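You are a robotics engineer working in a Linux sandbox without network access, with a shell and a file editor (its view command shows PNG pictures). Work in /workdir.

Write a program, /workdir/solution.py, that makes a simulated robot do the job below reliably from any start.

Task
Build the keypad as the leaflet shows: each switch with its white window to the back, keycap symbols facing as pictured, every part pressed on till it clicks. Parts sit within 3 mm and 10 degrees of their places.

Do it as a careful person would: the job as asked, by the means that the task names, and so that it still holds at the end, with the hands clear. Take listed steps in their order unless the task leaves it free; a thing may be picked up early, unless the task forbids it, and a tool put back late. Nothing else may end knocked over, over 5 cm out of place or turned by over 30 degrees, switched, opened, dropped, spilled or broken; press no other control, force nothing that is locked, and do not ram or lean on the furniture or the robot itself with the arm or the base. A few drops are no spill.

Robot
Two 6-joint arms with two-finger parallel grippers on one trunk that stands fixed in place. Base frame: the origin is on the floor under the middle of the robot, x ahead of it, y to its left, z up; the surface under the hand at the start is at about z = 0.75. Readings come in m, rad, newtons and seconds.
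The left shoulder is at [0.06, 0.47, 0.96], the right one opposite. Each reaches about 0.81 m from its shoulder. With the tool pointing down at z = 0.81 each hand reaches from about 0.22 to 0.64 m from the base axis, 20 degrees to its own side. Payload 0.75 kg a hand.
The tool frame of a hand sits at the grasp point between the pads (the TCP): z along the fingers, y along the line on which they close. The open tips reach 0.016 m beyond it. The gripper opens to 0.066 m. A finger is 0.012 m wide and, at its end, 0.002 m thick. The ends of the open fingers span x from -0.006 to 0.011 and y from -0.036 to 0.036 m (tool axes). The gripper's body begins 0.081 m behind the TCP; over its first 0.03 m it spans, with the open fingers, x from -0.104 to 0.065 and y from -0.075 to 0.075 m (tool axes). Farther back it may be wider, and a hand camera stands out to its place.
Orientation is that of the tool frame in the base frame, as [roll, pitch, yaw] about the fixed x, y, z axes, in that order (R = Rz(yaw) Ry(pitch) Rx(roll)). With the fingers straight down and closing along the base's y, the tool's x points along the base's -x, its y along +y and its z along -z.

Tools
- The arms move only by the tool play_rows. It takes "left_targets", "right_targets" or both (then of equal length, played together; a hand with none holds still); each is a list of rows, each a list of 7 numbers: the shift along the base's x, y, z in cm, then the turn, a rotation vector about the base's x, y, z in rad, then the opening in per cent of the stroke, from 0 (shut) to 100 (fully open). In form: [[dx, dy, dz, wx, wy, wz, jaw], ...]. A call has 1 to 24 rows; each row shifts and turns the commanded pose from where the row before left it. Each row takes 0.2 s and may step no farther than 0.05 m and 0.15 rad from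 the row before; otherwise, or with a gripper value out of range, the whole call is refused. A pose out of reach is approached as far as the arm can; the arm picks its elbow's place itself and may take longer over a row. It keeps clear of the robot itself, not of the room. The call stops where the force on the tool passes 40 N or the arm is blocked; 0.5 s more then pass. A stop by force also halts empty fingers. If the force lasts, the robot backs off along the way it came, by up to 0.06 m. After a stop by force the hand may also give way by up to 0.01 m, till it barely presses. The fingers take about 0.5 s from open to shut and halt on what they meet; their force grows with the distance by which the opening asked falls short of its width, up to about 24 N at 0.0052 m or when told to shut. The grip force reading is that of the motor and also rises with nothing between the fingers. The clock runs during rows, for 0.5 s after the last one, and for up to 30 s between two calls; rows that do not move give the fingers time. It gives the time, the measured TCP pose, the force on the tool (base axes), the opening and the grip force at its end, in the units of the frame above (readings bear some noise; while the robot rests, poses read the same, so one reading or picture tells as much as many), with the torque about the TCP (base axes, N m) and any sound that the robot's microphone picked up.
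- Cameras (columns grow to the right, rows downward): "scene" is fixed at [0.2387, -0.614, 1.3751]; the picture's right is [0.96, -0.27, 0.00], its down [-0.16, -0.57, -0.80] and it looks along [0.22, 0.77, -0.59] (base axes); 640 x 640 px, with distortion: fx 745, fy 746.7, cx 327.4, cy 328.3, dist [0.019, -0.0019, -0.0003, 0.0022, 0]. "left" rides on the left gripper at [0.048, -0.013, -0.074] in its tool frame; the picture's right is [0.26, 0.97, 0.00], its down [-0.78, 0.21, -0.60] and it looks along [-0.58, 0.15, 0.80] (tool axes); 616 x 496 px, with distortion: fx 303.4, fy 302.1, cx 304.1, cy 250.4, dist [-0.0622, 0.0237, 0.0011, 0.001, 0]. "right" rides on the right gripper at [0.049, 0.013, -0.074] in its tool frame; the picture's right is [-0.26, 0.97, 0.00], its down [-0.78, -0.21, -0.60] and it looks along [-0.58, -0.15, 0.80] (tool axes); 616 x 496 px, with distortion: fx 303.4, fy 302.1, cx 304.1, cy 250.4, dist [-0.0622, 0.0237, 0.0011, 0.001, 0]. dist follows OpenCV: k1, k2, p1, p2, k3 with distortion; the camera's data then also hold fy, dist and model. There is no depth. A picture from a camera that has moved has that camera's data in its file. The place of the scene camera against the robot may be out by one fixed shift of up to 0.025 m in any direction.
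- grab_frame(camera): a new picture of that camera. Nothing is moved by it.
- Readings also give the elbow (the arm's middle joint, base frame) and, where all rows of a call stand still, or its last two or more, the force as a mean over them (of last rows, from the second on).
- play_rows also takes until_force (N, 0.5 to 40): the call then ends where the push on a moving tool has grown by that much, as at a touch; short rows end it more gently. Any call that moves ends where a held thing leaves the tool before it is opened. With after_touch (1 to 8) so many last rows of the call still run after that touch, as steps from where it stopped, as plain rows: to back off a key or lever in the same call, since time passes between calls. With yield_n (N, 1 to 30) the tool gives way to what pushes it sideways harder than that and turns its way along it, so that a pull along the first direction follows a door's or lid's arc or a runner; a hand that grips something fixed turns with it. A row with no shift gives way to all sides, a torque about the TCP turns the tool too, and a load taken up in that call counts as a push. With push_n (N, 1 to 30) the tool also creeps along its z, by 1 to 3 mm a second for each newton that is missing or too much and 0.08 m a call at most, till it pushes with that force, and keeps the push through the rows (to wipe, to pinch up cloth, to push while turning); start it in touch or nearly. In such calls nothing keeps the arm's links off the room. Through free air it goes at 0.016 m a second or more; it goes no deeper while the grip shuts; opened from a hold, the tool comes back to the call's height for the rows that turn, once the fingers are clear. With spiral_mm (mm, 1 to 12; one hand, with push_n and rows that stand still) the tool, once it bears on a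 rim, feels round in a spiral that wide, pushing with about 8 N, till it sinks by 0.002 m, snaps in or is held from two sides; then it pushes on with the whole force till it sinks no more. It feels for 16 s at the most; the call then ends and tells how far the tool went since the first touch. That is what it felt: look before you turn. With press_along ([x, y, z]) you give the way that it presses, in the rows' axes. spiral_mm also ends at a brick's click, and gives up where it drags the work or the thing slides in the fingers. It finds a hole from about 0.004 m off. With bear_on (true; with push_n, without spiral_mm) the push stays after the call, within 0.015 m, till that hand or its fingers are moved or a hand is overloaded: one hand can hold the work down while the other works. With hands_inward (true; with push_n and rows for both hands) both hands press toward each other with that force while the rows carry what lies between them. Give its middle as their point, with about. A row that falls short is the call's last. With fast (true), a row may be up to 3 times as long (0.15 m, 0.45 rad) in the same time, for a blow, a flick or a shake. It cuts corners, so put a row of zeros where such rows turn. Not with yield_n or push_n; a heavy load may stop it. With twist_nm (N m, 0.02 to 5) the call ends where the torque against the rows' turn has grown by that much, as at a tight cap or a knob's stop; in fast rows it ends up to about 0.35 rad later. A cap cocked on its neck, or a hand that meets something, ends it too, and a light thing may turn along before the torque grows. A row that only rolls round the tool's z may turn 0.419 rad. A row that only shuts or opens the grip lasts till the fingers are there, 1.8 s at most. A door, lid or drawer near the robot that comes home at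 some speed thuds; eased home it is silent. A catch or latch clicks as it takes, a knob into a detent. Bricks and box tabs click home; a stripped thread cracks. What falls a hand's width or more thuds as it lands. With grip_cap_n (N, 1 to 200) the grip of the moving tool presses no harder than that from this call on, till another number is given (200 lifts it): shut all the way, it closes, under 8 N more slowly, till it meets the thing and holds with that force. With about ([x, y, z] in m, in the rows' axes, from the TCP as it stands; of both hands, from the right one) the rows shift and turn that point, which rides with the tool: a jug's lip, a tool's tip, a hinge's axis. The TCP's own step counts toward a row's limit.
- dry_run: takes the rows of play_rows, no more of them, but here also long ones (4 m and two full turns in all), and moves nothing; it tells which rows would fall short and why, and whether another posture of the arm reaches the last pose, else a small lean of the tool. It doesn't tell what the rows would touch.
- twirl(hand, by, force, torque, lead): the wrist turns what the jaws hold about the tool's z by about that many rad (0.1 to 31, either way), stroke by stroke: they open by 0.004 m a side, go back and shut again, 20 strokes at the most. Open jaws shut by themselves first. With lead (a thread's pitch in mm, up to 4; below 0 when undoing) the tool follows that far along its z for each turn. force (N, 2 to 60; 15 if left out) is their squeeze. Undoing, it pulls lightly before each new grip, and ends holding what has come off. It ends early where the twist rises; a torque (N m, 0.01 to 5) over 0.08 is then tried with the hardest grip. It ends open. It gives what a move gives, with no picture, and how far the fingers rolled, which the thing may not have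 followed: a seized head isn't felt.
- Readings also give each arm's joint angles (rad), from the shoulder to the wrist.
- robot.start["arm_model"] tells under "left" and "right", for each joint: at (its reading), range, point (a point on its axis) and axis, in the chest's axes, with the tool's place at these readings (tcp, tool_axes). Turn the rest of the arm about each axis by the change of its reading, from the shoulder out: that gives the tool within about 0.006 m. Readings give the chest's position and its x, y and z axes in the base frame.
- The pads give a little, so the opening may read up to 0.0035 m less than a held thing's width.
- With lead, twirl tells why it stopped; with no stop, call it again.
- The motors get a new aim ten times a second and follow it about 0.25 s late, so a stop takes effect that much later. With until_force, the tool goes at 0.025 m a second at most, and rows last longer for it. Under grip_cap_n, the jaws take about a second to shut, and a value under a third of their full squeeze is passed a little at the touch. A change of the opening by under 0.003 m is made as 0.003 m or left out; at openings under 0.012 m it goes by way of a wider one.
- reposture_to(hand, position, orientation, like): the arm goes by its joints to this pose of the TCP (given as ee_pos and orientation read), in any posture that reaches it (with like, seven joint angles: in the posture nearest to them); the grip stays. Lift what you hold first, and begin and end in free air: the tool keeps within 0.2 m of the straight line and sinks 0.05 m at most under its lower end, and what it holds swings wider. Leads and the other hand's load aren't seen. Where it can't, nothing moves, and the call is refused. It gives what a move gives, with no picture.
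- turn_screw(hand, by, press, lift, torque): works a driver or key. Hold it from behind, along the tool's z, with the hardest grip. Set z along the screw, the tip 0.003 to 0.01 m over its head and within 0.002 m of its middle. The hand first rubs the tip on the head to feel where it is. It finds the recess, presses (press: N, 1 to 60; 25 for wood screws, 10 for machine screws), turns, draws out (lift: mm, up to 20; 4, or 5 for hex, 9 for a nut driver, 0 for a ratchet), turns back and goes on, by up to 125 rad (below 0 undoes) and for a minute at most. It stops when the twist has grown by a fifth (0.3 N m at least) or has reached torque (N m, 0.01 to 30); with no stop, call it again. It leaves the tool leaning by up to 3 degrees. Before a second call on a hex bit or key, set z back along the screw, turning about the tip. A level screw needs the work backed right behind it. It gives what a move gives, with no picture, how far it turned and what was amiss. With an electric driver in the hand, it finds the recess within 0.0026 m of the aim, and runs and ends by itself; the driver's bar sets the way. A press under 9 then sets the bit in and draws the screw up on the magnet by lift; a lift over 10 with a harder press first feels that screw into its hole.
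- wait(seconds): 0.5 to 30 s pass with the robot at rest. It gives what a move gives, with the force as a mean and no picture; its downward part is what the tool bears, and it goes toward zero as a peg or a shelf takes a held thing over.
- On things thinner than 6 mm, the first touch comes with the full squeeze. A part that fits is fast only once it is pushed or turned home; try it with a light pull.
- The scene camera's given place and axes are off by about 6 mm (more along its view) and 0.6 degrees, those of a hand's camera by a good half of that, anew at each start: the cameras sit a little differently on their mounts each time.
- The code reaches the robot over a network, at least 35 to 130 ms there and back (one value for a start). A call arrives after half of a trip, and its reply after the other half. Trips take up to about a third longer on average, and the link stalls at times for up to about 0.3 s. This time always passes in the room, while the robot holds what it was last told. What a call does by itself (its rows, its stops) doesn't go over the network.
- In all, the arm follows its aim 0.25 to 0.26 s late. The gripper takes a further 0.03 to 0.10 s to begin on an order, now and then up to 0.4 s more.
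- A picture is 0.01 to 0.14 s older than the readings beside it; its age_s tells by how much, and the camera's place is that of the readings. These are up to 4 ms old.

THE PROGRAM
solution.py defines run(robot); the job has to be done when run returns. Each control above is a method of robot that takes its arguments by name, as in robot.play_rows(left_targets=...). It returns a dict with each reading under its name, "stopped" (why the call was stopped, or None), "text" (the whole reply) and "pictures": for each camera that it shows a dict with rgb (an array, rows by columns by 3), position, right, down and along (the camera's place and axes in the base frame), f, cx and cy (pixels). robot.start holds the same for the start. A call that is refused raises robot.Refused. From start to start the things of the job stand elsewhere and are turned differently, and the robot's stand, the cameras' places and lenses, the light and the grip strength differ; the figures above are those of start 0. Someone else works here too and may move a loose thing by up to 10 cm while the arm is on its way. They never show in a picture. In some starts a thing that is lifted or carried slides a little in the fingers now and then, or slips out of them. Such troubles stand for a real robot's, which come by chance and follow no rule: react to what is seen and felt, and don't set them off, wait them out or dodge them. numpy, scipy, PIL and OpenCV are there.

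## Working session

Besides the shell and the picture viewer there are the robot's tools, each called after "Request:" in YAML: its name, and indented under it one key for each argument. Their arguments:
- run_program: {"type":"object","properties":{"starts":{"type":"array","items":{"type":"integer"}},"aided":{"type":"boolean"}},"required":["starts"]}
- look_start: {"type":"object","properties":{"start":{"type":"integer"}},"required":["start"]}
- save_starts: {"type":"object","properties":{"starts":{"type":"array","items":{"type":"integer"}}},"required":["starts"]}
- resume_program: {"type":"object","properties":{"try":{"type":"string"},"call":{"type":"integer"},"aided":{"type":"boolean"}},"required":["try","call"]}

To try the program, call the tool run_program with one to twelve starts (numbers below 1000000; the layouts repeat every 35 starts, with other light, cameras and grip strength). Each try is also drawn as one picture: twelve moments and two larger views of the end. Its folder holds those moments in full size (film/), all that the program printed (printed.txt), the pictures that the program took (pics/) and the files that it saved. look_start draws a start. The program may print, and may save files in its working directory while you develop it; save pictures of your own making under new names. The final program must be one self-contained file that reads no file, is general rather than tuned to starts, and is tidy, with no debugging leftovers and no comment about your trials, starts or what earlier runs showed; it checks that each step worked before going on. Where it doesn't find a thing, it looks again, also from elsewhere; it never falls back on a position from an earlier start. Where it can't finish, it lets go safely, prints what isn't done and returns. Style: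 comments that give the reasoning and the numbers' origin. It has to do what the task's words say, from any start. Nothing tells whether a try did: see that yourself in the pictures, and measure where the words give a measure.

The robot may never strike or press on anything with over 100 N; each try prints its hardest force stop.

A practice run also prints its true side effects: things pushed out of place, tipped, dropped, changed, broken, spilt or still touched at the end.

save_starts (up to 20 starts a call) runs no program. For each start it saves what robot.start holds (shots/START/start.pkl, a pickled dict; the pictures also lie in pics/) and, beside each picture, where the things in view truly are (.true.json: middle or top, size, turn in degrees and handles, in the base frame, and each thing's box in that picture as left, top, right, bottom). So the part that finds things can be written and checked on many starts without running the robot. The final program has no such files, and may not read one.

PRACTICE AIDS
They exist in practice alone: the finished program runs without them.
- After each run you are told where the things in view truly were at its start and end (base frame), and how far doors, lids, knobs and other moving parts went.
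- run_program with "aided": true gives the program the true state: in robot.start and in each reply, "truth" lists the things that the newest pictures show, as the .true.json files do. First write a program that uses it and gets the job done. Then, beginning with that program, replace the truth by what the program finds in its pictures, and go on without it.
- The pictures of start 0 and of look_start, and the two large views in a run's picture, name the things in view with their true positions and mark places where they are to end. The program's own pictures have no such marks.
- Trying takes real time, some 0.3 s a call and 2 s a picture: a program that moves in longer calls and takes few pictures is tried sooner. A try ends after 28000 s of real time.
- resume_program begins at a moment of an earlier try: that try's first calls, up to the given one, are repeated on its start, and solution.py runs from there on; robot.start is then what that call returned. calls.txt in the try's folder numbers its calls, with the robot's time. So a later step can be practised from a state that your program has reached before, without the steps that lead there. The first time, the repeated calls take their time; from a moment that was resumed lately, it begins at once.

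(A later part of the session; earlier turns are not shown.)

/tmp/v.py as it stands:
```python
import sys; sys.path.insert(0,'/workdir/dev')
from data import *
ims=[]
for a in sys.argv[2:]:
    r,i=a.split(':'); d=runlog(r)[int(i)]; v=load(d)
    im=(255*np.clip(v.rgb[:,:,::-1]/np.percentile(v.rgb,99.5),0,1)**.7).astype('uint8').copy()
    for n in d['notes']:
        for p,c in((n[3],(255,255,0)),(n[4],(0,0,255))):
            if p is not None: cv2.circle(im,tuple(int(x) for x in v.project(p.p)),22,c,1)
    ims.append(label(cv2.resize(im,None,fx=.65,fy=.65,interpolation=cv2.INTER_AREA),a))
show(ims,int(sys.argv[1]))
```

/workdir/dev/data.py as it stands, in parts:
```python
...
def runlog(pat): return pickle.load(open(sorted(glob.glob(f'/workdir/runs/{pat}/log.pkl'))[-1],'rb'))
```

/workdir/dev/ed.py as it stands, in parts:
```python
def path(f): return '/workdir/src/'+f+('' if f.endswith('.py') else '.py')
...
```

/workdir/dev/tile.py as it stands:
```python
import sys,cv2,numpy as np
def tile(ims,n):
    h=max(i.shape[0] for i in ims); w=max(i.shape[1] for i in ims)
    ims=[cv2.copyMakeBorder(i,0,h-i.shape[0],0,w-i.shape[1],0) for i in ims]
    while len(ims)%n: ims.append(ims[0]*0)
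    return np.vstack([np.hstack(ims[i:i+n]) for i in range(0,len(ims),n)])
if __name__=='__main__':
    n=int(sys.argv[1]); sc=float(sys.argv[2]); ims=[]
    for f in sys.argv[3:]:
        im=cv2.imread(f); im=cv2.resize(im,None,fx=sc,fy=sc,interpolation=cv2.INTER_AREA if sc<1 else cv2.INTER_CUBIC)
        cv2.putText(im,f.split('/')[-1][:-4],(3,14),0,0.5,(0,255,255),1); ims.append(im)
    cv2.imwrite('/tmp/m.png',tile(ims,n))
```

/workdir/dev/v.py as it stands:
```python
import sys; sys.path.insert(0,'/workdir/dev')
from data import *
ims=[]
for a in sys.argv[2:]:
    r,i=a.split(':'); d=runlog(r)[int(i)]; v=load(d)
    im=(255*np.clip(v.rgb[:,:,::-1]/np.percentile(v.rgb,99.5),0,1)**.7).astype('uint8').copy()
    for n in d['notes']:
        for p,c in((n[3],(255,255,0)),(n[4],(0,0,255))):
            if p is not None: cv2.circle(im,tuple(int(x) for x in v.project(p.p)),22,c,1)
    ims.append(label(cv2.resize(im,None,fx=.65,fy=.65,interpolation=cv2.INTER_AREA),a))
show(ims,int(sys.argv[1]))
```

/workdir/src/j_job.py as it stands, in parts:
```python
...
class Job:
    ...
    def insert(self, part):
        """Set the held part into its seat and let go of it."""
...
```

Request:
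run_program:
  starts: [74,105,91,90,94]
  aided: true

```text
start 74: the program ran to its end; ended at 2312 s after 1251 calls; force stops 1, the hardest at 40 N; side effects: none; picture: runs/036_start74/film.png
truly, at the start (base frame, m): keypad case middle [0.476, 0.043, 0.767], turned -66.0 degrees; blue key switch middle [0.557, -0.049, 0.759], turned -50.0 degrees; orange key switch middle [0.386, 0.129, 0.759], turned 112.0 degrees; purple key switch middle [0.429, 0.31, 0.759], turned 142.0 degrees; yellow keycap middle [0.4, 0.027, 0.755], turned -107.0 degrees; green keycap middle [0.598, -0.021, 0.755], turned 106.0 degrees; red keycap middle [0.371, -0.101, 0.755], turned -82.0 degrees; volume knob middle [0.557, 0.096, 0.758], turned 47.0 degrees; switch rack middle [0.499, 0.2, 0.755], turned -90.0 degrees; red patch lead middle [0.435, 0.497, 0.754]; yellow power lead middle [0.333, 0.497, 0.752]; keycap rack middle [0.499, -0.12, 0.755], turned -90.0 degrees; jack plug middle [0.405, 0.589, 0.757], turned 0.0 degrees; jack plug middle [0.465, 0.589, 0.757], turned 0.0 degrees; leaflet middle [0.745, 0.041, 0.883], turned -96.0 degrees; power plug middle [0.363, 0.612, 0.755], turned 0.0 degrees
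truly, at the end (base frame, m): keypad case middle [0.301, 0.136, 0.767], turned 102.0 degrees; yellow keycap middle [0.31, 0.099, 0.784], turned 103.0 degrees; green keycap middle [0.305, 0.118, 0.784], turned 103.0 degrees; red keycap middle [0.301, 0.136, 0.784], turned 103.0 degrees; volume knob middle [0.288, 0.188, 0.783], turned -165.0 degrees; yellow power lead middle [0.333, 0.497, 0.752]; power plug middle [0.303, 0.612, 0.755], turned 0.0 degrees; jack plug middle [0.405, 0.589, 0.757], turned 0.0 degrees; power plug middle [0.363, 0.612, 0.755], turned 0.0 degrees; red patch lead middle [0.435, 0.497, 0.754]; jack plug middle [0.465, 0.589, 0.757], turned 0.0 degrees; pilot lamp lens middle [0.507, -0.407, 0.778], turned -90.0 degrees; fuse cap middle [0.507, -0.355, 0.78], turned -90.0 degrees; preamp valve middle [0.577, -0.407, 0.789], turned -90.0 degrees; amplifier chassis middle [0.567, -0.64, 0.815], turned -90.0 degrees; fuse middle [0.507, -0.303, 0.77], turned -90.0 degrees
Setback: the knob is not seen to be home
Setback: the knob is not to be seen
Setback: the knob is not to be seen
Setback: stopped in row 15 (left hand): the force on the tool passed its limit at 40 N (the readings are from after the stop); the commanded pose is now the measured one
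Setback: the knob is not to be seen
Setback: the knob is not to be seen
Setback: the knob is not to be seen
Setback: the knob is not to be seen
Setback: the knob is not to be seen
Setback: the knob is not to be seen
Setback: the knob is not to be seen
Setback: the knob is not to be seen
Not done: knob

start 105: the program ran to its end; ended at 647 s after 425 calls; force stops 0; side effects: none; picture: runs/036_start105/film.png
truly, at the start (base frame, m): keypad case middle [0.423, 0.095, 0.767], turned -49.0 degrees; blue key switch middle [0.516, 0.028, 0.759], turned -1.0 degrees; orange key switch middle [0.544, 0.165, 0.759], turned -64.0 degrees; purple key switch middle [0.41, 0.323, 0.759], turned 172.0 degrees; yellow keycap middle [0.616, -0.129, 0.755], turned 49.0 degrees; green keycap middle [0.439, 0.238, 0.755], turned 171.0 degrees; red keycap middle [0.304, -0.143, 0.755], turned 27.0 degrees; volume knob middle [0.529, 0.219, 0.767], turned 104.0 degrees; fuse middle [0.507, -0.253, 0.77], turned -90.0 degrees; keycap rack middle [0.499, -0.07, 0.755], turned -90.0 degrees; fuse cap middle [0.507, -0.305, 0.78], turned -90.0 degrees; preamp valve middle [0.577, -0.253, 0.789], turned -90.0 degrees; preamp valve middle [0.577, -0.305, 0.789], turned -90.0 degrees; pilot lamp lens middle [0.507, -0.357, 0.778], turned -90.0 degrees; valve rack middle [0.577, -0.305, 0.76], turned -90.0 degrees; power valve middle [0.649, -0.253, 0.8], turned -90.0 degrees
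truly, at the end (base frame, m): keypad case middle [0.514, 0.359, 0.767], turned 1.0 degrees; blue key switch middle [0.476, 0.358, 0.773], turned 1.0 degrees; orange key switch middle [0.495, 0.358, 0.773], turned 1.0 degrees; purple key switch middle [0.514, 0.359, 0.773], turned 1.0 degrees; yellow keycap middle [0.476, 0.358, 0.784], turned 2.0 degrees; green keycap middle [0.495, 0.358, 0.784], turned 2.0 degrees; red keycap middle [0.514, 0.359, 0.784], turned 2.0 degrees; volume knob middle [0.55, 0.36, 0.782], turned 137.0 degrees; yellow power lead middle [0.333, 0.547, 0.752]; red patch lead middle [0.435, 0.547, 0.754]; jack plug middle [0.405, 0.639, 0.757], turned 0.0 degrees; power plug middle [0.303, 0.662, 0.755], turned 0.0 degrees; power plug middle [0.363, 0.662, 0.755], turned 0.0 degrees; jack plug middle [0.465, 0.639, 0.757], turned 0.0 degrees; pilot lamp lens middle [0.507, -0.357, 0.778], turned -90.0 degrees; amplifier chassis middle [0.567, -0.59, 0.815], turned -90.0 degrees
Setback: the yellow cap was not gripped
Setback: the yellow cap lies otherwise than it seemed
The keypad is built.

start 91: the program ran to its end; ended at 638 s after 570 calls; force stops 0; side effects: none; picture: runs/036_start91/film.png
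truly, at the start (base frame, m): keypad case middle [0.405, 0.078, 0.767], turned 128.0 degrees; blue key switch middle [0.411, 0.195, 0.758], turned 167.0 degrees; orange key switch middle [0.505, 0.088, 0.759], turned 53.0 degrees; purple key switch middle [0.469, 0.18, 0.759], turned 30.0 degrees; yellow keycap middle [0.441, -0.074, 0.764], turned 114.0 degrees; green keycap middle [0.596, 0.097, 0.755], turned -177.0 degrees; red keycap middle [0.539, -0.059, 0.764], turned -170.0 degrees; volume knob middle [0.31, -0.008, 0.758], turned -13.0 degrees; keycap rack middle [0.499, -0.059, 0.755], turned -90.0 degrees; fuse middle [0.507, -0.253, 0.77], turned -90.0 degrees; switch rack middle [0.443, 0.276, 0.755], turned -91.0 degrees; fuse cap middle [0.507, -0.305, 0.78], turned -90.0 degrees; preamp valve middle [0.577, -0.253, 0.789], turned -90.0 degrees; pilot lamp lens middle [0.507, -0.357, 0.778], turned -90.0 degrees; preamp valve middle [0.577, -0.305, 0.789], turned -90.0 degrees; valve rack middle [0.577, -0.305, 0.76], turned -90.0 degrees
truly, at the end (base frame, m): keypad case middle [0.32, 0.165, 0.767], turned 54.0 degrees; purple key switch middle [0.32, 0.165, 0.773], turned 55.0 degrees; yellow keycap middle [0.297, 0.134, 0.784], turned 55.0 degrees; green keycap middle [0.309, 0.149, 0.784], turned 55.0 degrees; red keycap middle [0.32, 0.165, 0.784], turned 55.0 degrees; volume knob middle [0.34, 0.194, 0.782], turned -76.0 degrees; yellow power lead middle [0.333, 0.547, 0.752]; red patch lead middle [0.435, 0.547, 0.754]; pilot lamp lens middle [0.507, -0.357, 0.778], turned -90.0 degrees; amplifier chassis middle [0.567, -0.59, 0.815], turned -90.0 degrees; fuse cap middle [0.507, -0.305, 0.78], turned -90.0 degrees; switch rack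 middle [0.443, 0.276, 0.755], turned -91.0 degrees; pedalboard middle [0.57, 0.72, 0.797], turned -90.0 degrees; fuse middle [0.507, -0.253, 0.77], turned -90.0 degrees; preamp valve middle [0.577, -0.305, 0.789], turned -90.0 degrees; valve rack middle [0.577, -0.305, 0.76], turned -90.0 degrees
Setback: the orange switch has turned in the fingers
The keypad is built.

start 90: the program ran to its end; ended at 882 s after 522 calls; force stops 0; side effects: none; picture: runs/036_start90/film.png
truly, at the start (base frame, m): keypad case middle [0.499, -0.175, 0.767], turned -8.0 degrees; blue key switch middle [0.495, 0.041, 0.759], turned 76.0 degrees; orange key switch middle [0.367, 0.331, 0.759], turned 138.0 degrees; purple key switch middle [0.406, 0.059, 0.759], turned 172.0 degrees; yellow keycap middle [0.487, -0.059, 0.764], turned 130.0 degrees; green keycap middle [0.363, 0.065, 0.755], turned 39.0 degrees; red keycap middle [0.435, 0.112, 0.755], turned 151.0 degrees; volume knob middle [0.201, 0.064, 0.758], turned 49.0 degrees; keycap rack middle [0.421, -0.058, 0.755], turned -87.0 degrees; fuse middle [0.407, -0.253, 0.77], turned -90.0 degrees; fuse cap middle [0.407, -0.305, 0.78], turned -90.0 degrees; preamp valve middle [0.477, -0.253, 0.789], turned -90.0 degrees; switch rack middle [0.399, 0.25, 0.755], turned -90.0 degrees; preamp valve middle [0.477, -0.305, 0.789], turned -90.0 degrees; pilot lamp lens middle [0.407, -0.357, 0.778], turned -90.0 degrees; power valve middle [0.549, -0.253, 0.8], turned -90.0 degrees
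truly, at the end (base frame, m): keypad case middle [0.279, 0.068, 0.767], turned -91.0 degrees; purple key switch middle [0.279, 0.068, 0.773], turned -92.0 degrees; yellow keycap middle [0.28, 0.106, 0.784], turned -92.0 degrees; green keycap middle [0.28, 0.087, 0.784], turned -91.0 degrees; red keycap middle [0.279, 0.068, 0.784], turned -92.0 degrees; volume knob middle [0.278, 0.032, 0.782], turned 42.0 degrees; red patch lead middle [0.335, 0.547, 0.754]; yellow power lead middle [0.233, 0.547, 0.752]; jack plug middle [0.305, 0.639, 0.757], turned 0.0 degrees; amplifier chassis middle [0.467, -0.59, 0.815], turned -90.0 degrees; pilot lamp lens middle [0.407, -0.357, 0.778], turned -90.0 degrees; jack plug middle [0.365, 0.639, 0.757], turned 0.0 degrees; power plug middle [0.263, 0.662, 0.755], turned 0.0 degrees; preamp valve middle [0.477, -0.357, 0.789], turned -90.0 degrees; fuse cap middle [0.407, -0.305, 0.78], turned -90.0 degrees; power plug middle [0.203, 0.662, 0.755], turned 0.0 degrees
Setback: the purple switch does not go in
Setback: the knob is no longer there
Setback: the knob is no longer there
Setback: the knob is no longer there
Setback: the knob is no longer there
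Setback: the knob is no longer there
The keypad is built.

start 94: the program ran to its end; ended at 599 s after 416 calls; force stops 0; side effects: none; picture: runs/036_start94/film.png
truly, at the start (base frame, m): keypad case middle [0.483, -0.071, 0.767], turned 80.0 degrees; blue key switch middle [0.54, -0.204, 0.759], turned 59.0 degrees; orange key switch middle [0.514, 0.032, 0.759], turned -38.0 degrees; purple key switch middle [0.323, -0.043, 0.759], turned -65.0 degrees; yellow keycap middle [0.346, 0.005, 0.755], turned 127.0 degrees; green keycap middle [0.491, -0.221, 0.764], turned 103.0 degrees; red keycap middle [0.402, 0.12, 0.764], turned 118.0 degrees; volume knob middle [0.38, -0.076, 0.758], turned -91.0 degrees; switch rack middle [0.448, 0.128, 0.755], turned -107.0 degrees; keycap rack middle [0.429, -0.241, 0.755], turned -85.0 degrees; red patch lead middle [0.385, 0.397, 0.754]; yellow power lead middle [0.283, 0.397, 0.752]; jack plug middle [0.355, 0.489, 0.757], turned 0.0 degrees; jack plug middle [0.415, 0.489, 0.757], turned 0.0 degrees; fuse middle [0.457, -0.403, 0.77], turned -90.0 degrees; power plug middle [0.313, 0.512, 0.755], turned 0.0 degrees
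truly, at the end (base frame, m): keypad case middle [0.275, -0.147, 0.767], turned 3.0 degrees; orange key switch middle [0.256, -0.148, 0.773], turned 3.0 degrees; purple key switch middle [0.275, -0.147, 0.773], turned 3.0 degrees; yellow keycap middle [0.237, -0.149, 0.784], turned 3.0 degrees; green keycap middle [0.256, -0.148, 0.784], turned 3.0 degrees; red keycap middle [0.275, -0.147, 0.784], turned 3.0 degrees; volume knob middle [0.311, -0.145, 0.782], turned -147.0 degrees; jack plug middle [0.355, 0.489, 0.757], turned 0.0 degrees; yellow power lead middle [0.283, 0.397, 0.752]; pilot lamp lens middle [0.457, -0.507, 0.778], turned -90.0 degrees; fuse cap middle [0.457, -0.455, 0.78], turned -90.0 degrees; red patch lead middle [0.385, 0.397, 0.754]; fuse middle [0.457, -0.403, 0.77], turned -90.0 degrees; pedalboard middle [0.52, 0.57, 0.797], turned -90.0 degrees; preamp valve middle [0.527, -0.507, 0.789], turned -90.0 degrees; preamp valve middle [0.527, -0.455, 0.789], turned -90.0 degrees
Setback: the green cap has turned in the fingers
The keypad is built.
```

```bash
cd /workdir && f(){ sed -E 's/ +/ /g; s/\[ /[/g; s/^[0-9]+s //; s/ F \[.*//' | cut -c1-125; }; awk '/SEATED red/{p=1} p' runs/036_start74/out.txt | grep -v "track case" | f | head -44; grep -B4 "SETBACK stopped" runs/036_start74/trace.txt | f
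```

```text
v80 SEATED red cap TRUE [-0.1 0. 12. ] y0 T0
v81 spot case 0.63 [301.1 135.6 772.5] y107 T1 ERR [-0.9 -2.4 0.5] y5 T0
v82 spot knob 1.51 [557.8 94.7 757.3] y0 T0 ERR [0.8 -1.3 -0.7] y-47 T0
v82 ferry knob 0.2 left y105/l-15 -> [360. 230. 750.] y-30/l-15
v83 track knob 1.52 [558.7 98.2 758.1] y2 T1 ERR [1.7 2.2 0.1] y-45 T0
v84 track knob 1.58 [558.5 98.3 757.3] y0 T0 ERR [1.5 2.3 -0.7] y-47 T0
v84 gripped knob 20.9 [0.4 0.2 -1.1]
v84 set down knob [0.3 0.5 -2. ] [-1.1 1.4 9.8] 0.69
v85 spot knob 1.53 [361. 233.4 757.2] y5 T0 ERR [0. -0.6 -0.8] y94 T0
v86 track knob 1.47 [361.2 232.9 756.8] y9 T0 ERR [0.2 -1.1 -1.2] y98 T0
v87 track knob 1.3 [361.6 232.8 757.3] y7 T0 ERR [0.6 -1.2 -0.7] y96 T0
v87 floor 1.2 [-9.6 8.5 21.9]
v87 gripped knob 21.1 [-0.7 -0.2 0.3]
v88 in hand knob 0.78 [-0.8 -0. -1.2] [-0.3 -1. ]
v88 gauge [-1.1 0.2 60.3] [0.1 0.6 0.5] TRUE [-0.3 -0.4 62. ] y122 T0
v89 in hand knob 0.73 [-0.8 0.1 -1.4] [-0.4 0. ]
v89 gauge [-0.3 -0.5 24.9] [1.1 -0.3 -0.4] TRUE [0.7 -0.6 27. ] y121 T0
v89 landed [1.7 -0.3 -2.5] [-3.7 6.4 5. ]
v90 in hand knob 0.75 [-0.8 0.1 -1.1] [-0.3 0.7]
v90 gauge [1.2 0.2 18.3] [1.2 -1.5 -0.4] TRUE [2.8 -0.1 21. ] y121 T1
v90 press 14 [-0.3 4.4 13.9] [290.2 175.7 782.4] 
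v90 press 18 [0. 3.3 17.3] [290.4 176.3 780.1] 
v90 press 22 [3.4 0.4 14.3] [290.4 177.7 774.9] 
v90 press 26 [3.7 0.3 19.4] [290.1 178.1 773. ] 
v90 press 30 [2.2 1.7 21.7] [290.1 178.1 772.9] 
v91 inspect knob 0.48 [-0.3 -0.3 3.6] [0.5 0.2 0.1] TRUE [17.6 1.9 11. ] y93 T90
v92 inspect knob 0.52 [-0.1 -0.1 2.3] [-0.4 0.3 -0. ] TRUE [17.6 1.9 11. ] y93 T90
v92 SETBACK the knob is not seen to be home
v93 spot case 0.64 [295.6 132.8 772. ] y108 T1 ERR [-5.4 -3.2 -0. ] y6 T0
v94 spot knob 0.63 [290. 168.8 786.8] y-3 T22 ERR [2. -19.2 3.8] y162 T90
v95 spot knob 0.45 [289.7 170.5 784. ] y3 T0 ERR [1.7 -17.5 1. ] y168 T90
v105 survey leaflet 0.648 knob:286,162 case:12,424,374
v106 spot knob 0.46 [224.4 -97.6 762.2] y12 T45 ERR [-63.6 -285.6 -20.8] y177 T90
v107 spot knob 0.4 [228.3 -88.9 762.4] y-0 T0 ERR [-59.7 -276.9 -20.6] y165 T90
v108 spot knob 0.42 [223.7 17.7 763.7] y2 T0 ERR [-64.3 -170.3 -19.3] y167 T90
v118 survey leaflet 0.650 knob: case:11,377,415
v128 survey leaflet 0.652 knob:319,414 case:11,396,416
v129 spot knob 0.35 [219.9 -138.4 761.5] y-0 T0 ERR [-68.1 -326.4 -21.5] y165 T90
v130 spot knob 0.44 [228.4 -120.7 761.9] y-1 T0 ERR [-59.6 -308.7 -21.1] y164 T90
v131 spot knob 0.62 [357. -242.7 762.5] y88 T90 ERR [69. -430.7 -20.5] y-107 T90
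v131 SETBACK the knob is not to be seen
v132 spot case 0.58 [299.1 137.3 770.9] y108 T0 ERR [-1.9 1.3 -1.1] y6 T0
v142 survey leaflet 0.648 knob: case:12,432,376
v152 survey leaflet 0.650 knob: case:11,382,409
 # r 6 [-57.1 -27.5 -2.4] -> [266.9 -102. 964.5]
v191 survey leaflet 0.648 knob:367 case:8,409,382
 # r 21 [29.6 -400.2 32.6] -> [298.7 -500.9 1007.2]
 # l 15 [266.1 -93.5 -183.5] -> [553.2 417.9 829.5]
v191 SETBACK stopped in row 15 (left hand): the force on the tool passed its limit at 40 N (the readings are from after the s
```

```bash
cd /workdir && grep -B3 -A3 "SETBACK stopped" runs/036_start74/trace.txt | sed -E 's/ +/ /g; s/\[ /[/g' | cut -c1-170; python - <<'E'
import sys; sys.path.insert(0,'dev')
from data import *
L=runlog('036_start74')
for i in (191,192): d=L[i]; print(i,d['side'],d['hand'].p*1000,d['hand'].R[:,2].round(2).tolist())
print({k:np.round(np.array(t['centre'])*1000).tolist() for k,t in L[191]['truth'].items() if k in('pedalboard','leaflet')},[ (k,t['size']) for k,t in L[191]['truth'].items() if k in('pedalboard','leaflet')])
E
python dev/v.py 3 036_start74:94 036_start74:95 036_start74:93 036_start74:187 036_start74:188 036_start74:192
```

```text
952s v191 survey leaflet 0.648 knob:367 case:8,409,382
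 # r 21 [29.6 -400.2 32.6] -> [298.7 -500.9 1007.2] F [7.1 0.2 2. ] w 66.0 aim-q [5.3 -3.9 3.4 -0.7 -13.7 7. ] 
 # l 15 [266.1 -93.5 -183.5] -> [553.2 417.9 829.5] F [11.5 -2. 1.9] w 66.0 aim-q [20. 30.5 -53.3 6.8 -3.5 11.8] stopped in row 15 (left hand): the force on the tool pass
972s v191 SETBACK stopped in row 15 (left hand): the force on the tool passed its limit at 40 N (the readings are from after the stop); the commanded pose is now the meas
 # l 1 [0. 0. 0.] -> [552.6 417.8 829.2] F [12.1 -2.5 1.5] w 66.0 aim-q [0.2 -19.8 -9.5 -1.3 1.4 -0.3] 
 # l 2 [0. 0. 0.] -> [552.5 417.9 829.2] F [11.2 -1. 0.8] w 66.0 aim-q [0.2 -19.7 -8.6 -0. 2.3 0.2] 
 # l 6 [0.4 0.1 47.9] -> [547. 417.3 865.6] F [1. 0.3 -5.5] w 66.0 aim-q [1.1 -33.2 -25.2 -8. -1.2 8.5] 
191 right [ 266.1 -102.1  964.6] [-0.3, -0.08, -0.95]
192 left [258.3 129.4 874.2] [0.01, 0.0, -1.0]
{'leaflet': [745.0, 41.0, 883.0], 'pedalboard': [570.0, 670.0, 797.0]} [('leaflet', [0.42, 0.193, 0.265]), ('pedalboard', [0.508, 0.122, 0.094])]
```

```bash
cd /workdir && wc -l src/* && cat src/f_parts.py src/h_table.py
```

```text
      0 src/__pycache__
     90 src/a_geometry.py
    153 src/b_arm.py
    120 src/c_shapes.py
    241 src/d_vision.py
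     54 src/e_hand.py
    270 src/f_parts.py
    144 src/g_robot.py
    210 src/h_table.py
      8 src/header.txt
    228 src/i_plan.py
    513 src/j_job.py
   2031 totalwc: src/__pycache__: Is a directory
```

```bash
cd /workdir && cat src/j_job.py
```

```text
from i_plan import *  #DEV
def note(*words): pass  #DEV
# ----------------------------------------------------------------- the job

# Fingertip places and leans from which the left hand's camera sees all of its side.
SURVEY = [(0.32, 0.29, -15), (0.42, 0.28, 15), (0.41, 0.08, 15), (0.33, 0.05, -5),
          (0.27, 0.08, -18)]
SURVEY_HEIGHT = 0.22
SETBACKS = (Trouble, Blocked)


class Job:
    """Builds the keypad. One arm, the builder, sets all parts; the case and any part
    that it cannot take squarely are first ferried into its steady reach."""

    def __init__(self, robot):
        self.hands = [Hand(robot, side) for side in ("left", "right")]
        self.parts = part_list()
        self.case = Part("case", "case", case_shape(), 53.8)
        self.plan = Planner()
        self.plan.case, self.plan.loose = self.case, list(self.parts)
        self.out = list(self.hands)
        self.views, self.surveys, self.case_moves = [], 0, 0

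    # ---- moving and looking

    def park(self, hand):
        hand.go(*self.plan.way(hand, Pose([0.3, 0.5 * hand.sign, 1.0], pointing(0))))
        self.out.remove(hand)

    def travel(self, hand, goal, jaw=None):
        """The arms hold each other off, so only one is out over the table at a time."""
        for other in [other for other in self.out if other is not hand]:
            self.park(other)
        self.out = [hand]
        hand.go(*self.plan.way(hand, goal), jaw=None if hand.held else jaw)
        if norm(goal.p - hand.pose.p) > 0.03:
            raise Trouble("the arm fell short")

    def look_at(self, place, distance, hand=None, anew=False):
        hands = [hand] if hand else self.hands
        options = [(self.plan.vantage(hand, place, distance, anew), hand) for hand in hands]
        (_, pose), hand = min(options, key=lambda o: o[0][0] + 0.7 * (o[1] not in self.out))
        self.travel(hand, pose, STROKE)
        view = hand.look(hand.frames)
        self.plan.table.note(Table.plan(view))
        return hand, view

    def survey(self):
        """Look the whole table over with both hands, each time from other places."""
        shift = 0.025 * np.array([np.sin(2 * self.surveys), np.sin(4.5 * self.surveys), 0])
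        self.surveys += 1
        self.views = []
        for hand in sorted(self.hands, key=lambda hand: hand not in self.out):
            views = []
            for x, y, lean in SURVEY:
                # The camera is toed in by 15 degrees.
                self.travel(hand, Pose(shift + [x, y * hand.sign, TABLE + SURVEY_HEIGHT],
                                       pointing(-15 * DEG * hand.sign, lean * DEG)), STROKE)
                views.append(hand.look())
            if not hand.calibrated:
                hand.calibrate(views)
                note("calibrated", hand.side, hand.gains * 100, [v.grain for v in views], hand.frames)  #DEV
            self.views += [(hand, view) for view in views]
        self.read_survey()

    def read_survey(self):
        views = [hand.place_view(view) for hand, view in self.views]
        self.plan.table = Table(views)
        taken = []
        for part in self.plan.loose:
            # The other parts have grey and black in them too; the knob comes last.
            part.leads = leads(views, part, self.plan.table, taken if part.hue is None else [])
            part.pose = Pose(part.leads[0]) if part.leads else None
            taken += part.leads[:1]
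        self.case.leads = case_leads(views, self.case, self.plan.table)
        note("survey", self)  #DEV

    def find(self, thing, hand=None):
        """Follow the leads till a close look shows the thing; when they run out, survey
        again. Gives the hand that saw it, and its view."""
        distance = 0.21 if thing is self.case else 0.16
        for attempt in range(4):
            for step in range(5):
                if not thing.leads:
                    break
                place = thing.leads.pop(0)
                score, pose, seer, view = self.spot(thing, place, distance, hand)
                if score < thing.clear and (step == 0 or score > thing.doubtful):
                    # Glare and shadows look different from another side.
                    score, pose, seer, view = best([
                        (score, pose, seer, view), self.spot(thing, place, distance + 0.03, hand, True)])
                if score < thing.doubtful:
                    continue
                if norm((pose.p - place)[:2]) < 0.04:
                    thing.pose, thing.leads = pose, [pose.p]
                    return seer, view
                thing.leads.insert(0, pose.p)
                thing.missed = []
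            if attempt < 3:
                self.survey()
        raise Trouble(f"the {thing.name} is not to be seen")

    def spot(self, thing, place, distance, hand, anew=False):
        """Look for the thing as far from place as it may have been moved. Gives its
        score and pose, the hand that looked, and the view."""
        hand, view = self.look_at(place, distance, hand, anew)
        score, pose = self.search(view, thing, place, 0.12)
        note("spot", thing, score, pose)  #DEV
        return score, pose, hand, view

    def search(self, view, thing, place, radius):
        if thing is self.case:
            return find_case(view, thing, place, radius)
        seen = sorted(sightings(view, thing, self.plan.table), key=lambda sighting: -sighting[0])
        places = [other for _, other in seen if norm(other - place) < radius][:3]
        if all(norm(other - place) > 0.012 for other in places):
            places.append(place)
        return best(recognise(view, thing, other) for other in places)

    def track(self, view, thing):
        """Refine the thing's pose from a closer view; gives the score."""
        score, pose = (follow_case if thing is self.case else follow)(view, thing)
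        if score < thing.doubtful:
            # From another posture of the arm, a thing may seem 3 cm away.
            note("lost", thing, score)  #DEV
            score, pose = self.search(view, thing, thing.pose.p, 0.04)
        note("track", thing, score, pose)  #DEV
        if score < thing.doubtful or norm(pose.p - thing.pose.p) > 0.05:
            raise Trouble(f"the {thing.name} is no longer there")
        thing.pose, thing.leads = pose, [pose.p]
        return score

    # ---- taking and setting down

    def sight(self, view, thing, R, final):
        """Track the thing; gives the score, and the tool axes turned along with it."""
        before = thing.pose.R
        score = self.track(view, thing)
        tip = swing(before[:, 2], thing.pose.R[:, 2])
        spin = 0 if thing.kind == "knob" else Pose(R=(rot(tip) @ before).T @ thing.pose.R).yaw
        if norm(tip) > 30 * DEG or final and abs(spin) > 45 * DEG:
            raise Trouble(f"the {thing.name} lies otherwise than it seemed")
        if thing.pose.tilt < 10 * DEG:
            return score, rot_z(wrap(4 * spin) / 4) @ rot(final * swing(R[:, 2], -UP)) @ R
        return score, rot(final * (tip + spin * before[:, 2]) / 2) @ R

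    @staticmethod
    def sound_floor(hand, part, view):
        """Feel with the open fingers for what the part stands on, and move the part along
        the line of sight to that height. A greater difference is the edge of a rack."""
        ends = np.vstack([finger_section(side, hand.width, 0) for side in (1, -1)]) * MM
        start, floor = hand.pose, part.floor(part.pose)
        way = start.R[:, 2]
        hand.touch(start.moved(way * (floor - start(ends)[:, 2].min()) / way[2]), way, (0, 4, 8))
        # The pads stand 0.6 mm proud of the fingers' drawn ends.
        error = hand.pose(ends)[:, 2].min() - 0.6 * MM - floor
        note("floor", error * 1000, hand.force)  #DEV
        if abs(error) < 5 * MM:
            part.pose.p = view.on_level(view.project(part.pose.p), part.pose.p[2] + error)

    def take(self, hand, thing, R, final=False):
        """Close in on the thing with these tool axes, looking twice, and grip it."""
        thing.missed.append(R[:, 1])
        # A hand that is rolled sideways has one finger close to the table.
        width = max(thing.width, thing.across(R[:, 1]) - 2 * MM)
        jaw = min(width + (0.016 if abs(R[2, 1]) < 0.2 else 0.01), STROKE)
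        gap = thing.top + DEPTH[thing.kind] + 0.006
        self.travel(hand, backed(self.plan.hold(thing, R), STANDOFF), jaw + 0.012)
        far_score, R = self.sight(hand.look(hand.frames), thing, R, final)
        far = thing.pose.p
        hand.go(backed(self.plan.hold(thing, R), gap), stride=0.01)
        view = hand.look(hand.frames)
        score, R = self.sight(view, thing, R, final)
        # Distance is judged from size; the clearer of the two views counts more.
        thing.pose.p += (ramp(far_score - score, 0.1, 0.5)
                         * (view.beside(view.project(thing.pose.p), far) - thing.pose.p))
        goal = self.plan.hold(thing, R)
        if norm(np.cross(goal.p - hand.pose.p, R[:, 2])) > 2.5 * MM:
            hand.go(backed(goal, gap), stride=0.006)
        hand.go(backed(goal, 3 * MM), stride=0.005, jaw=jaw)
        if hand.pose.p[2] > goal.p[2] + 8 * MM:
            raise Trouble(f"a finger lands on something beside the {thing.name}")
        if final:
            self.sound_floor(hand, thing, view)
            goal = self.plan.hold(thing, R)
            hand.go(backed(goal, 3 * MM), stride=0.003)
        if R[2, 2] < -0.99:
            hand.reach(goal, 1 * MM, 0.6 * MM)
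        else:
            hand.go(goal, stride=0.003)
            if 1.5 * MM < norm(goal.p - hand.pose.p) and not hand.bears():
                hand.go(goal, stride=0.003)
        if norm(hand.pose.p - goal.p) > 4.5 * MM:
            raise Trouble(f"the fingers do not get to the {thing.name}")
        at = hand.pose  #DEV
        hand.grip(0)
        note("gripped", thing, hand.width * 1000, (at.p - goal.p) * 1000)  #DEV
        # Askew, a square part is held by its corners; by its stem, a switch reads 3 mm.
        least = 0.7 * thing.width if final or thing is self.case else 7 * MM
        if not least < hand.width < 1.5 * thing.width:
            raise Trouble(f"the {thing.name} was not gripped")
        hand.held_width = hand.width
        hand.held, hand.held_at = thing, hand.pose.inv() @ thing.pose
        hand.held_at.p[1] = 0
        hand.go(hand.pose.moved(0.03 * UP), stride=0.015)
        self.check_grip(hand)
        thing.missed.pop()

    @staticmethod
    def check_grip(hand):
        if not hand.holds():
            raise Trouble(f"the {hand.held.name} slipped out")

    def set_down(self, hand, place, R):
        thing = hand.held
        lying = Pose(R=R) @ hand.held_at
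        goal = Pose(place - lying.p + (lying.p[2] - thing.floor(lying)) * UP, R)
        self.plan.shunned.append(place)
        self.travel(hand, goal.moved(0.035 * UP))
        self.check_grip(hand)
        hand.go(goal.moved(0.01 * UP), stride=0.01)
        hand.touch(goal, -UP, (-2, 2, 6, 10))
        note("set down", thing, (hand.pose.p - goal.p) * 1000, hand.force, (hand.pose @ hand.held_at).tilt / DEG)  #DEV
        if hand.pose.p[2] > goal.p[2] + 0.012:
            raise Trouble(f"the {thing.name} does not get down to the table")
        self.plan.shunned.pop()
        self.let_go(hand)
        thing.missed = []

    def let_go(self, hand):
        """Take the load off, open a little and draw the fingers out the way they point."""
        if hand.held:
            hand.held.pose = hand.pose @ hand.held_at
            hand.held.leads = [hand.held.pose.p]
        hand.held = None
        hand.aim = hand.q + SAG
        hand.grip(hand.width + 0.009)
        hand.go(backed(hand.pose, 0.012), hand.pose.moved(0.03 * UP - 0.012 * hand.pose.R[:, 2]),
                stride=0.008)

    def ferry(self, thing, cost, hand, R, place, final):
        note("ferry", thing, cost, hand, R, place, final)  #DEV
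        if cost > 50:
            raise Trouble(f"no safe way to move the {thing.name}")
        self.take(hand, thing, R)
        self.set_down(hand, place, final)

    def put_aside(self, hand):
        """Stand what the hand holds on a place that a fresh look shows to be bare."""
        def berth():
            thing, spots = hand.held, self.plan.spots(hand.held)
            options = [self.plan.berth(hand, thing, spots, lean) for lean in LEANS]
            options = [(cost + self.plan.tilt_cost(thing, Pose(R=R @ hand.held_at.R).tilt), place, R)
                       for cost, place, R in options if place is not None]
            if not options:
                raise Trouble("no bare place")
            return min(options, key=lambda option: option[0])[1:]

        hand.go(hand.pose.moved(0.025 * UP), stride=0.008)
        self.look_at(berth()[0], 0.2, hand)
        self.set_down(hand, *berth())

    def recover(self):
        """After a setback: empty the hand without dropping anything, and lift it clear."""
        for hand in list(self.out):
            for _ in range(4):
                try:
                    hand.play([hand.q + SAG])
                    if hand.holds() and not hand.clicked:
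                        self.put_aside(hand)
                    else:
                        self.let_go(hand)
                    break
                except SETBACKS as setback:
                    print("While recovering:", setback)

    def persist(self, step, *things):
        """Try a step till it works, a dozen times at most."""
        for _ in range(12):
            try:
                step(*things)
                return True
            except SETBACKS as setback:
                print("Setback:", setback)
                note("SETBACK", setback)  #DEV
                self.recover()
        return False

    # ---- building

    def prepare(self):
        """Survey, level both hands on the case, and choose the builder."""
        self.survey()
        for hand in sorted(self.hands, key=lambda hand: hand not in self.out):
            _, view = self.find(self.case, hand)
            self.case.pose = hand.level(view, self.case.pose)
            note("level", hand.side, hand.lean / DEG, hand.rise * 1000)  #DEV
        self.read_survey()
        self.case.leads.insert(0, self.case.pose.p)
        costs = []
        for hand in self.hands:
            self.plan.builder = hand
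            costs.append(min(self.plan.bench_cost(hand, self.case.pose),
                             self.plan.ferry(self.hands, self.case)[0] + 1)
                         + sum(hand.span(part.pose.p) > 0.62 for part in self.parts if part.pose) / 2)
        self.plan.builder = self.hands[np.argmin(costs)]
        note("builder", np.array(costs))  #DEV

    def ready_case(self):
        """Have the case lie flat where the builder is steady, as far as there is room."""
        builder, before = self.plan.builder, self.case.pose
        for _ in range(4):
            near = builder.span(self.case.pose.p) < 0.6
            hand, view = self.find(self.case, builder if near else None)
            # A tilt that shows on two bare places in turn is the hand's own.
            if self.case.pose.tilt < 6 * DEG * min(self.case_moves, 2):
                self.case.pose, self.case_moves = hand.level(view, self.case.pose), 0
                note("level", hand.side, hand.lean / DEG, hand.rise * 1000)  #DEV
            # Where it has already been built on, it lies flat.
            settled = self.case.fitted and norm((self.case.pose.p - before.p)[:2]) < 0.015
            propped = self.case.pose.tilt > 6 * DEG and not settled
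            here = self.plan.bench_cost(builder, self.case.pose) + 20 * propped
            if here < 1.5:
                return
            move = self.plan.ferry(self.hands, self.case)
            if here < min(move[0] + 1, 15):
                return
            self.ferry(self.case, *move)
            self.case_moves += 1
        raise Trouble("no good place for the case")

    def gauge(self, part):
        """The held part's pose against its seat, both fitted in one picture, so that
        the arm's errors drop out."""
        hand = self.plan.builder
        self.check_grip(hand)
        view = hand.look(hand.frames)
        score, pose = in_hand(view, part, hand.held_at, hand.sign)
        note("in hand", part, score, view, pose)  #DEV
        # Against the case, which has no colour either, the knob scores less.
        if score < (0.5 if part.kind == "knob" else 0.7) * part.doubtful:
            raise Trouble(f"the {part.name} has turned in the fingers")
        hand.held_at = view.hand.inv() @ pose
        if part.kind == "switch" and hand.held_at.p[2] < -4.3 * MM:
            raise Trouble(f"the {part.name} has slid up between the fingers")
        view.covers[-1] = silhouette(view, part.shape, pose)
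        self.track(view, self.case)
        offset = self.case.pose.inv() @ pose
        offset.p[:2] -= part.seat.p[:2]
        note("gauge", part, offset, hand.force)  #DEV
        return offset

    def over_seat(self, part, height):
        seat = self.case.pose @ Pose(np.r_[part.seat.p[:2], height])
        return seat @ self.plan.builder.held_at.inv()

    def line_up(self, part):
        """Bring the held part square over its seat, 5 mm above the rim."""
        hand = self.plan.builder
        for _ in range(4):
            hand.go(self.over_seat(part, part.rim + 5 * MM), stride=0.008)
            offset = self.gauge(part)
            if norm(offset.p[:2]) < 4 * MM and offset.tilt < 2.5 * DEG:
                return

    def feel_in(self, part):
        """Land the part with 2 or 3 N and stir it till it sinks. The arm wanders by a
        millimetre, more than the fit allows, and a harder push would drag the case. Gives
        how far it was felt to sink."""
        hand = self.plan.builder
        rim = self.over_seat(part, part.rim)
        miss = rim.minus(hand.pose)
        hover = hand.q + hand.joint_step(miss[:3], miss[5]) + SAG
        dip = np.eye(6)[1] * (BAND[1] + 3.5 * MM / hand.span(rim.p))
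        rest = hover + dip
        hand.play([hover + dip / 2, rest, rest])
        for radius in (3, 4, 5, 4, 0):
            miss = rim.p - hand.pose.p
            note("landed", -self.case.pose.R.T @ miss * 1000, hand.force)  #DEV
            if miss[2] > part.sink or not radius:
                break
            rest = rest + hand.joint_step([miss[0] / 2, miss[1] / 2, 0])
            sizes = np.interp(range(12), [-1, 1, 8, 11], [0, radius * MM, radius * MM, 0])
            hand.play([rest + hand.joint_step(rot_z(k * np.pi / 3)[:, 0] * size)
                       for k, size in enumerate(sizes)])
        return miss[2]

    def press(self, most):
        """Press down, harder step by step, till something clicks (parts take 13 to 19 N)
        or the force reads most."""
        hand = self.plan.builder
        rest, last = hand.aim.copy(), 0
        for force in (14, 18, 22, 26, 30):
            if hand.clicked or hand.force[2] > most:
                break
            hand.play([rest + hand.load(f) for f in np.linspace(last, force, 4)])
            note("press", force, hand.force, hand.pose.p * 1000, "SNAP" * hand.clicked)  #DEV
            last = force
        hand.play([rest + hand.load(last / 2), rest])

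    def above(self, part, height):
        """The fingertips' pose that high over the seated part, closing from front to back."""
        hand = self.plan.builder
        place = self.case.pose(part.seat.p + (part.top + height) * UP)
        return min((Pose(place, pointing(self.case.pose.yaw + turn)) for turn in (0, np.pi)),
                   key=lambda pose: self.plan.risk(hand, pose) + norm(pose.minus(hand.pose)[3:]) / 3)

    def inspect(self, part):
        """Whether the part stands square in its seat. Glare can wash it out, so the
        second look is from another side."""
        hand = self.plan.builder
        self.travel(hand, self.above(part, 0.025), 0.05)
        for anew in (False, True):
            place = self.case.pose(part.seat.p)
            view = self.look_at(place, 0.15, hand, anew)[1] if anew else hand.look(hand.frames)
            self.track(view, self.case)
            score, offset = at_seat(view, part, self.case.pose)
            note("inspect", part, score, offset)  #DEV
            part.pose = self.case.pose @ part.seat @ offset
            part.leads = [part.pose.p]
            if (score > 0.7 * part.doubtful and norm(offset.p[:2]) < 3 * MM and offset.tilt < 15 * DEG
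                    and (part.kind == "knob" or abs(offset.yaw) < 10 * DEG)):
                return True
        return False

    def press_home(self, part):
        """Press on a part that stands loose in its seat, with the shut fingertips."""
        hand = self.plan.builder
        self.travel(hand, self.above(part, 0.016), 0)
        hand.reach(self.above(part, 5 * MM), 0.8 * MM, 1.5 * MM)
        hand.nudge(self.above(part, -2 * MM), stride=0.003, free=False)
        self.press(28)
        hand.go(hand.pose.moved(0.025 * UP), stride=0.01)

    def insert(self, part):
        """Set the held part into its seat and let go of it."""
        hand = self.plan.builder
        if part.kind == "knob":
            # Any turn of the knob will do, so the wrist takes the easier one.
            R = min((pointing(self.case.pose.yaw + turn) for turn in (0, np.pi)),
                    key=lambda R: abs(hand.joints(Pose(self.case.pose.p, R))[5]))
            hand.held_at.R = R.T @ rot_z(self.case.pose.yaw)
        self.travel(hand, self.over_seat(part, part.rim + 0.04))
        self.gauge(part)
        for _ in range(4):
            self.line_up(part)
            felt = self.feel_in(part)
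            offset = self.gauge(part)
            seen, start = part.rim - offset.p[2], hand.pose.p[2]
            if part.kind == "switch":
                # The fingertips meet the case 1.5 mm before a switch is home.
                part.placed = seen > 1 * MM or felt > 2.2 * MM
            elif norm(offset.p[:2]) < 1.5 * MM:
                self.press(20)
                # The grip may slide down the knob; once on its shaft, it stands by itself.
                part.placed = (part.kind == "knob" and max(seen, felt) > 1 * MM
                               and start - hand.pose.p[2] > 5 * MM)
            if part.placed or hand.clicked:
                return self.let_go(hand)
            hand.nudge(self.over_seat(part, part.rim + 8 * MM), stride=0.004)
        raise Trouble(f"the {part.name} does not go in")

    def fetch(self, part):
        """Get the part into the builder's hand, the right way round for its seat."""
        for attempt in range(5):
            self.find(part)
            R = self.plan.final_grasp(part, 3 + 2 * attempt)
            if R is not None:
                return self.take(self.plan.builder, part, R, final=True)
            self.ferry(part, *self.plan.ferry(self.hands, part))
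        raise Trouble(f"the {part.name} does not come to hand")

    def install(self, part):
        """A part that has clicked is fast and is never taken anew: that would lift the case."""
        hand = self.plan.builder
        if part.placed or hand.clicked:
            self.find(self.case, hand)
        else:
            self.ready_case()
            self.fetch(part)
            self.insert(part)
        for _ in range(4):
            if not self.inspect(part):
                break
            if hand.clicked:
                return
            self.press_home(part)
        part.placed = False
        raise Trouble(f"the {part.name} is not seen to be home")

    def build(self):
        if not self.persist(self.prepare):
            return
        for part in self.parts:
            self.plan.builder.clicked = False
            if not self.persist(self.install, part):
                return
            self.case.fitted.append(part)
            self.plan.loose.remove(part)
            note("SEATED", part)  #DEV

    def finish(self):
        for hand in list(self.out):
            self.persist(self.park, hand)
        missing = [part.name for part in self.parts if part not in self.case.fitted]
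        print("Not done: " + ", ".join(missing) if missing else "The keypad is built.")


def run(robot):
    job = Job(robot)
    job.build()
    job.finish()
```

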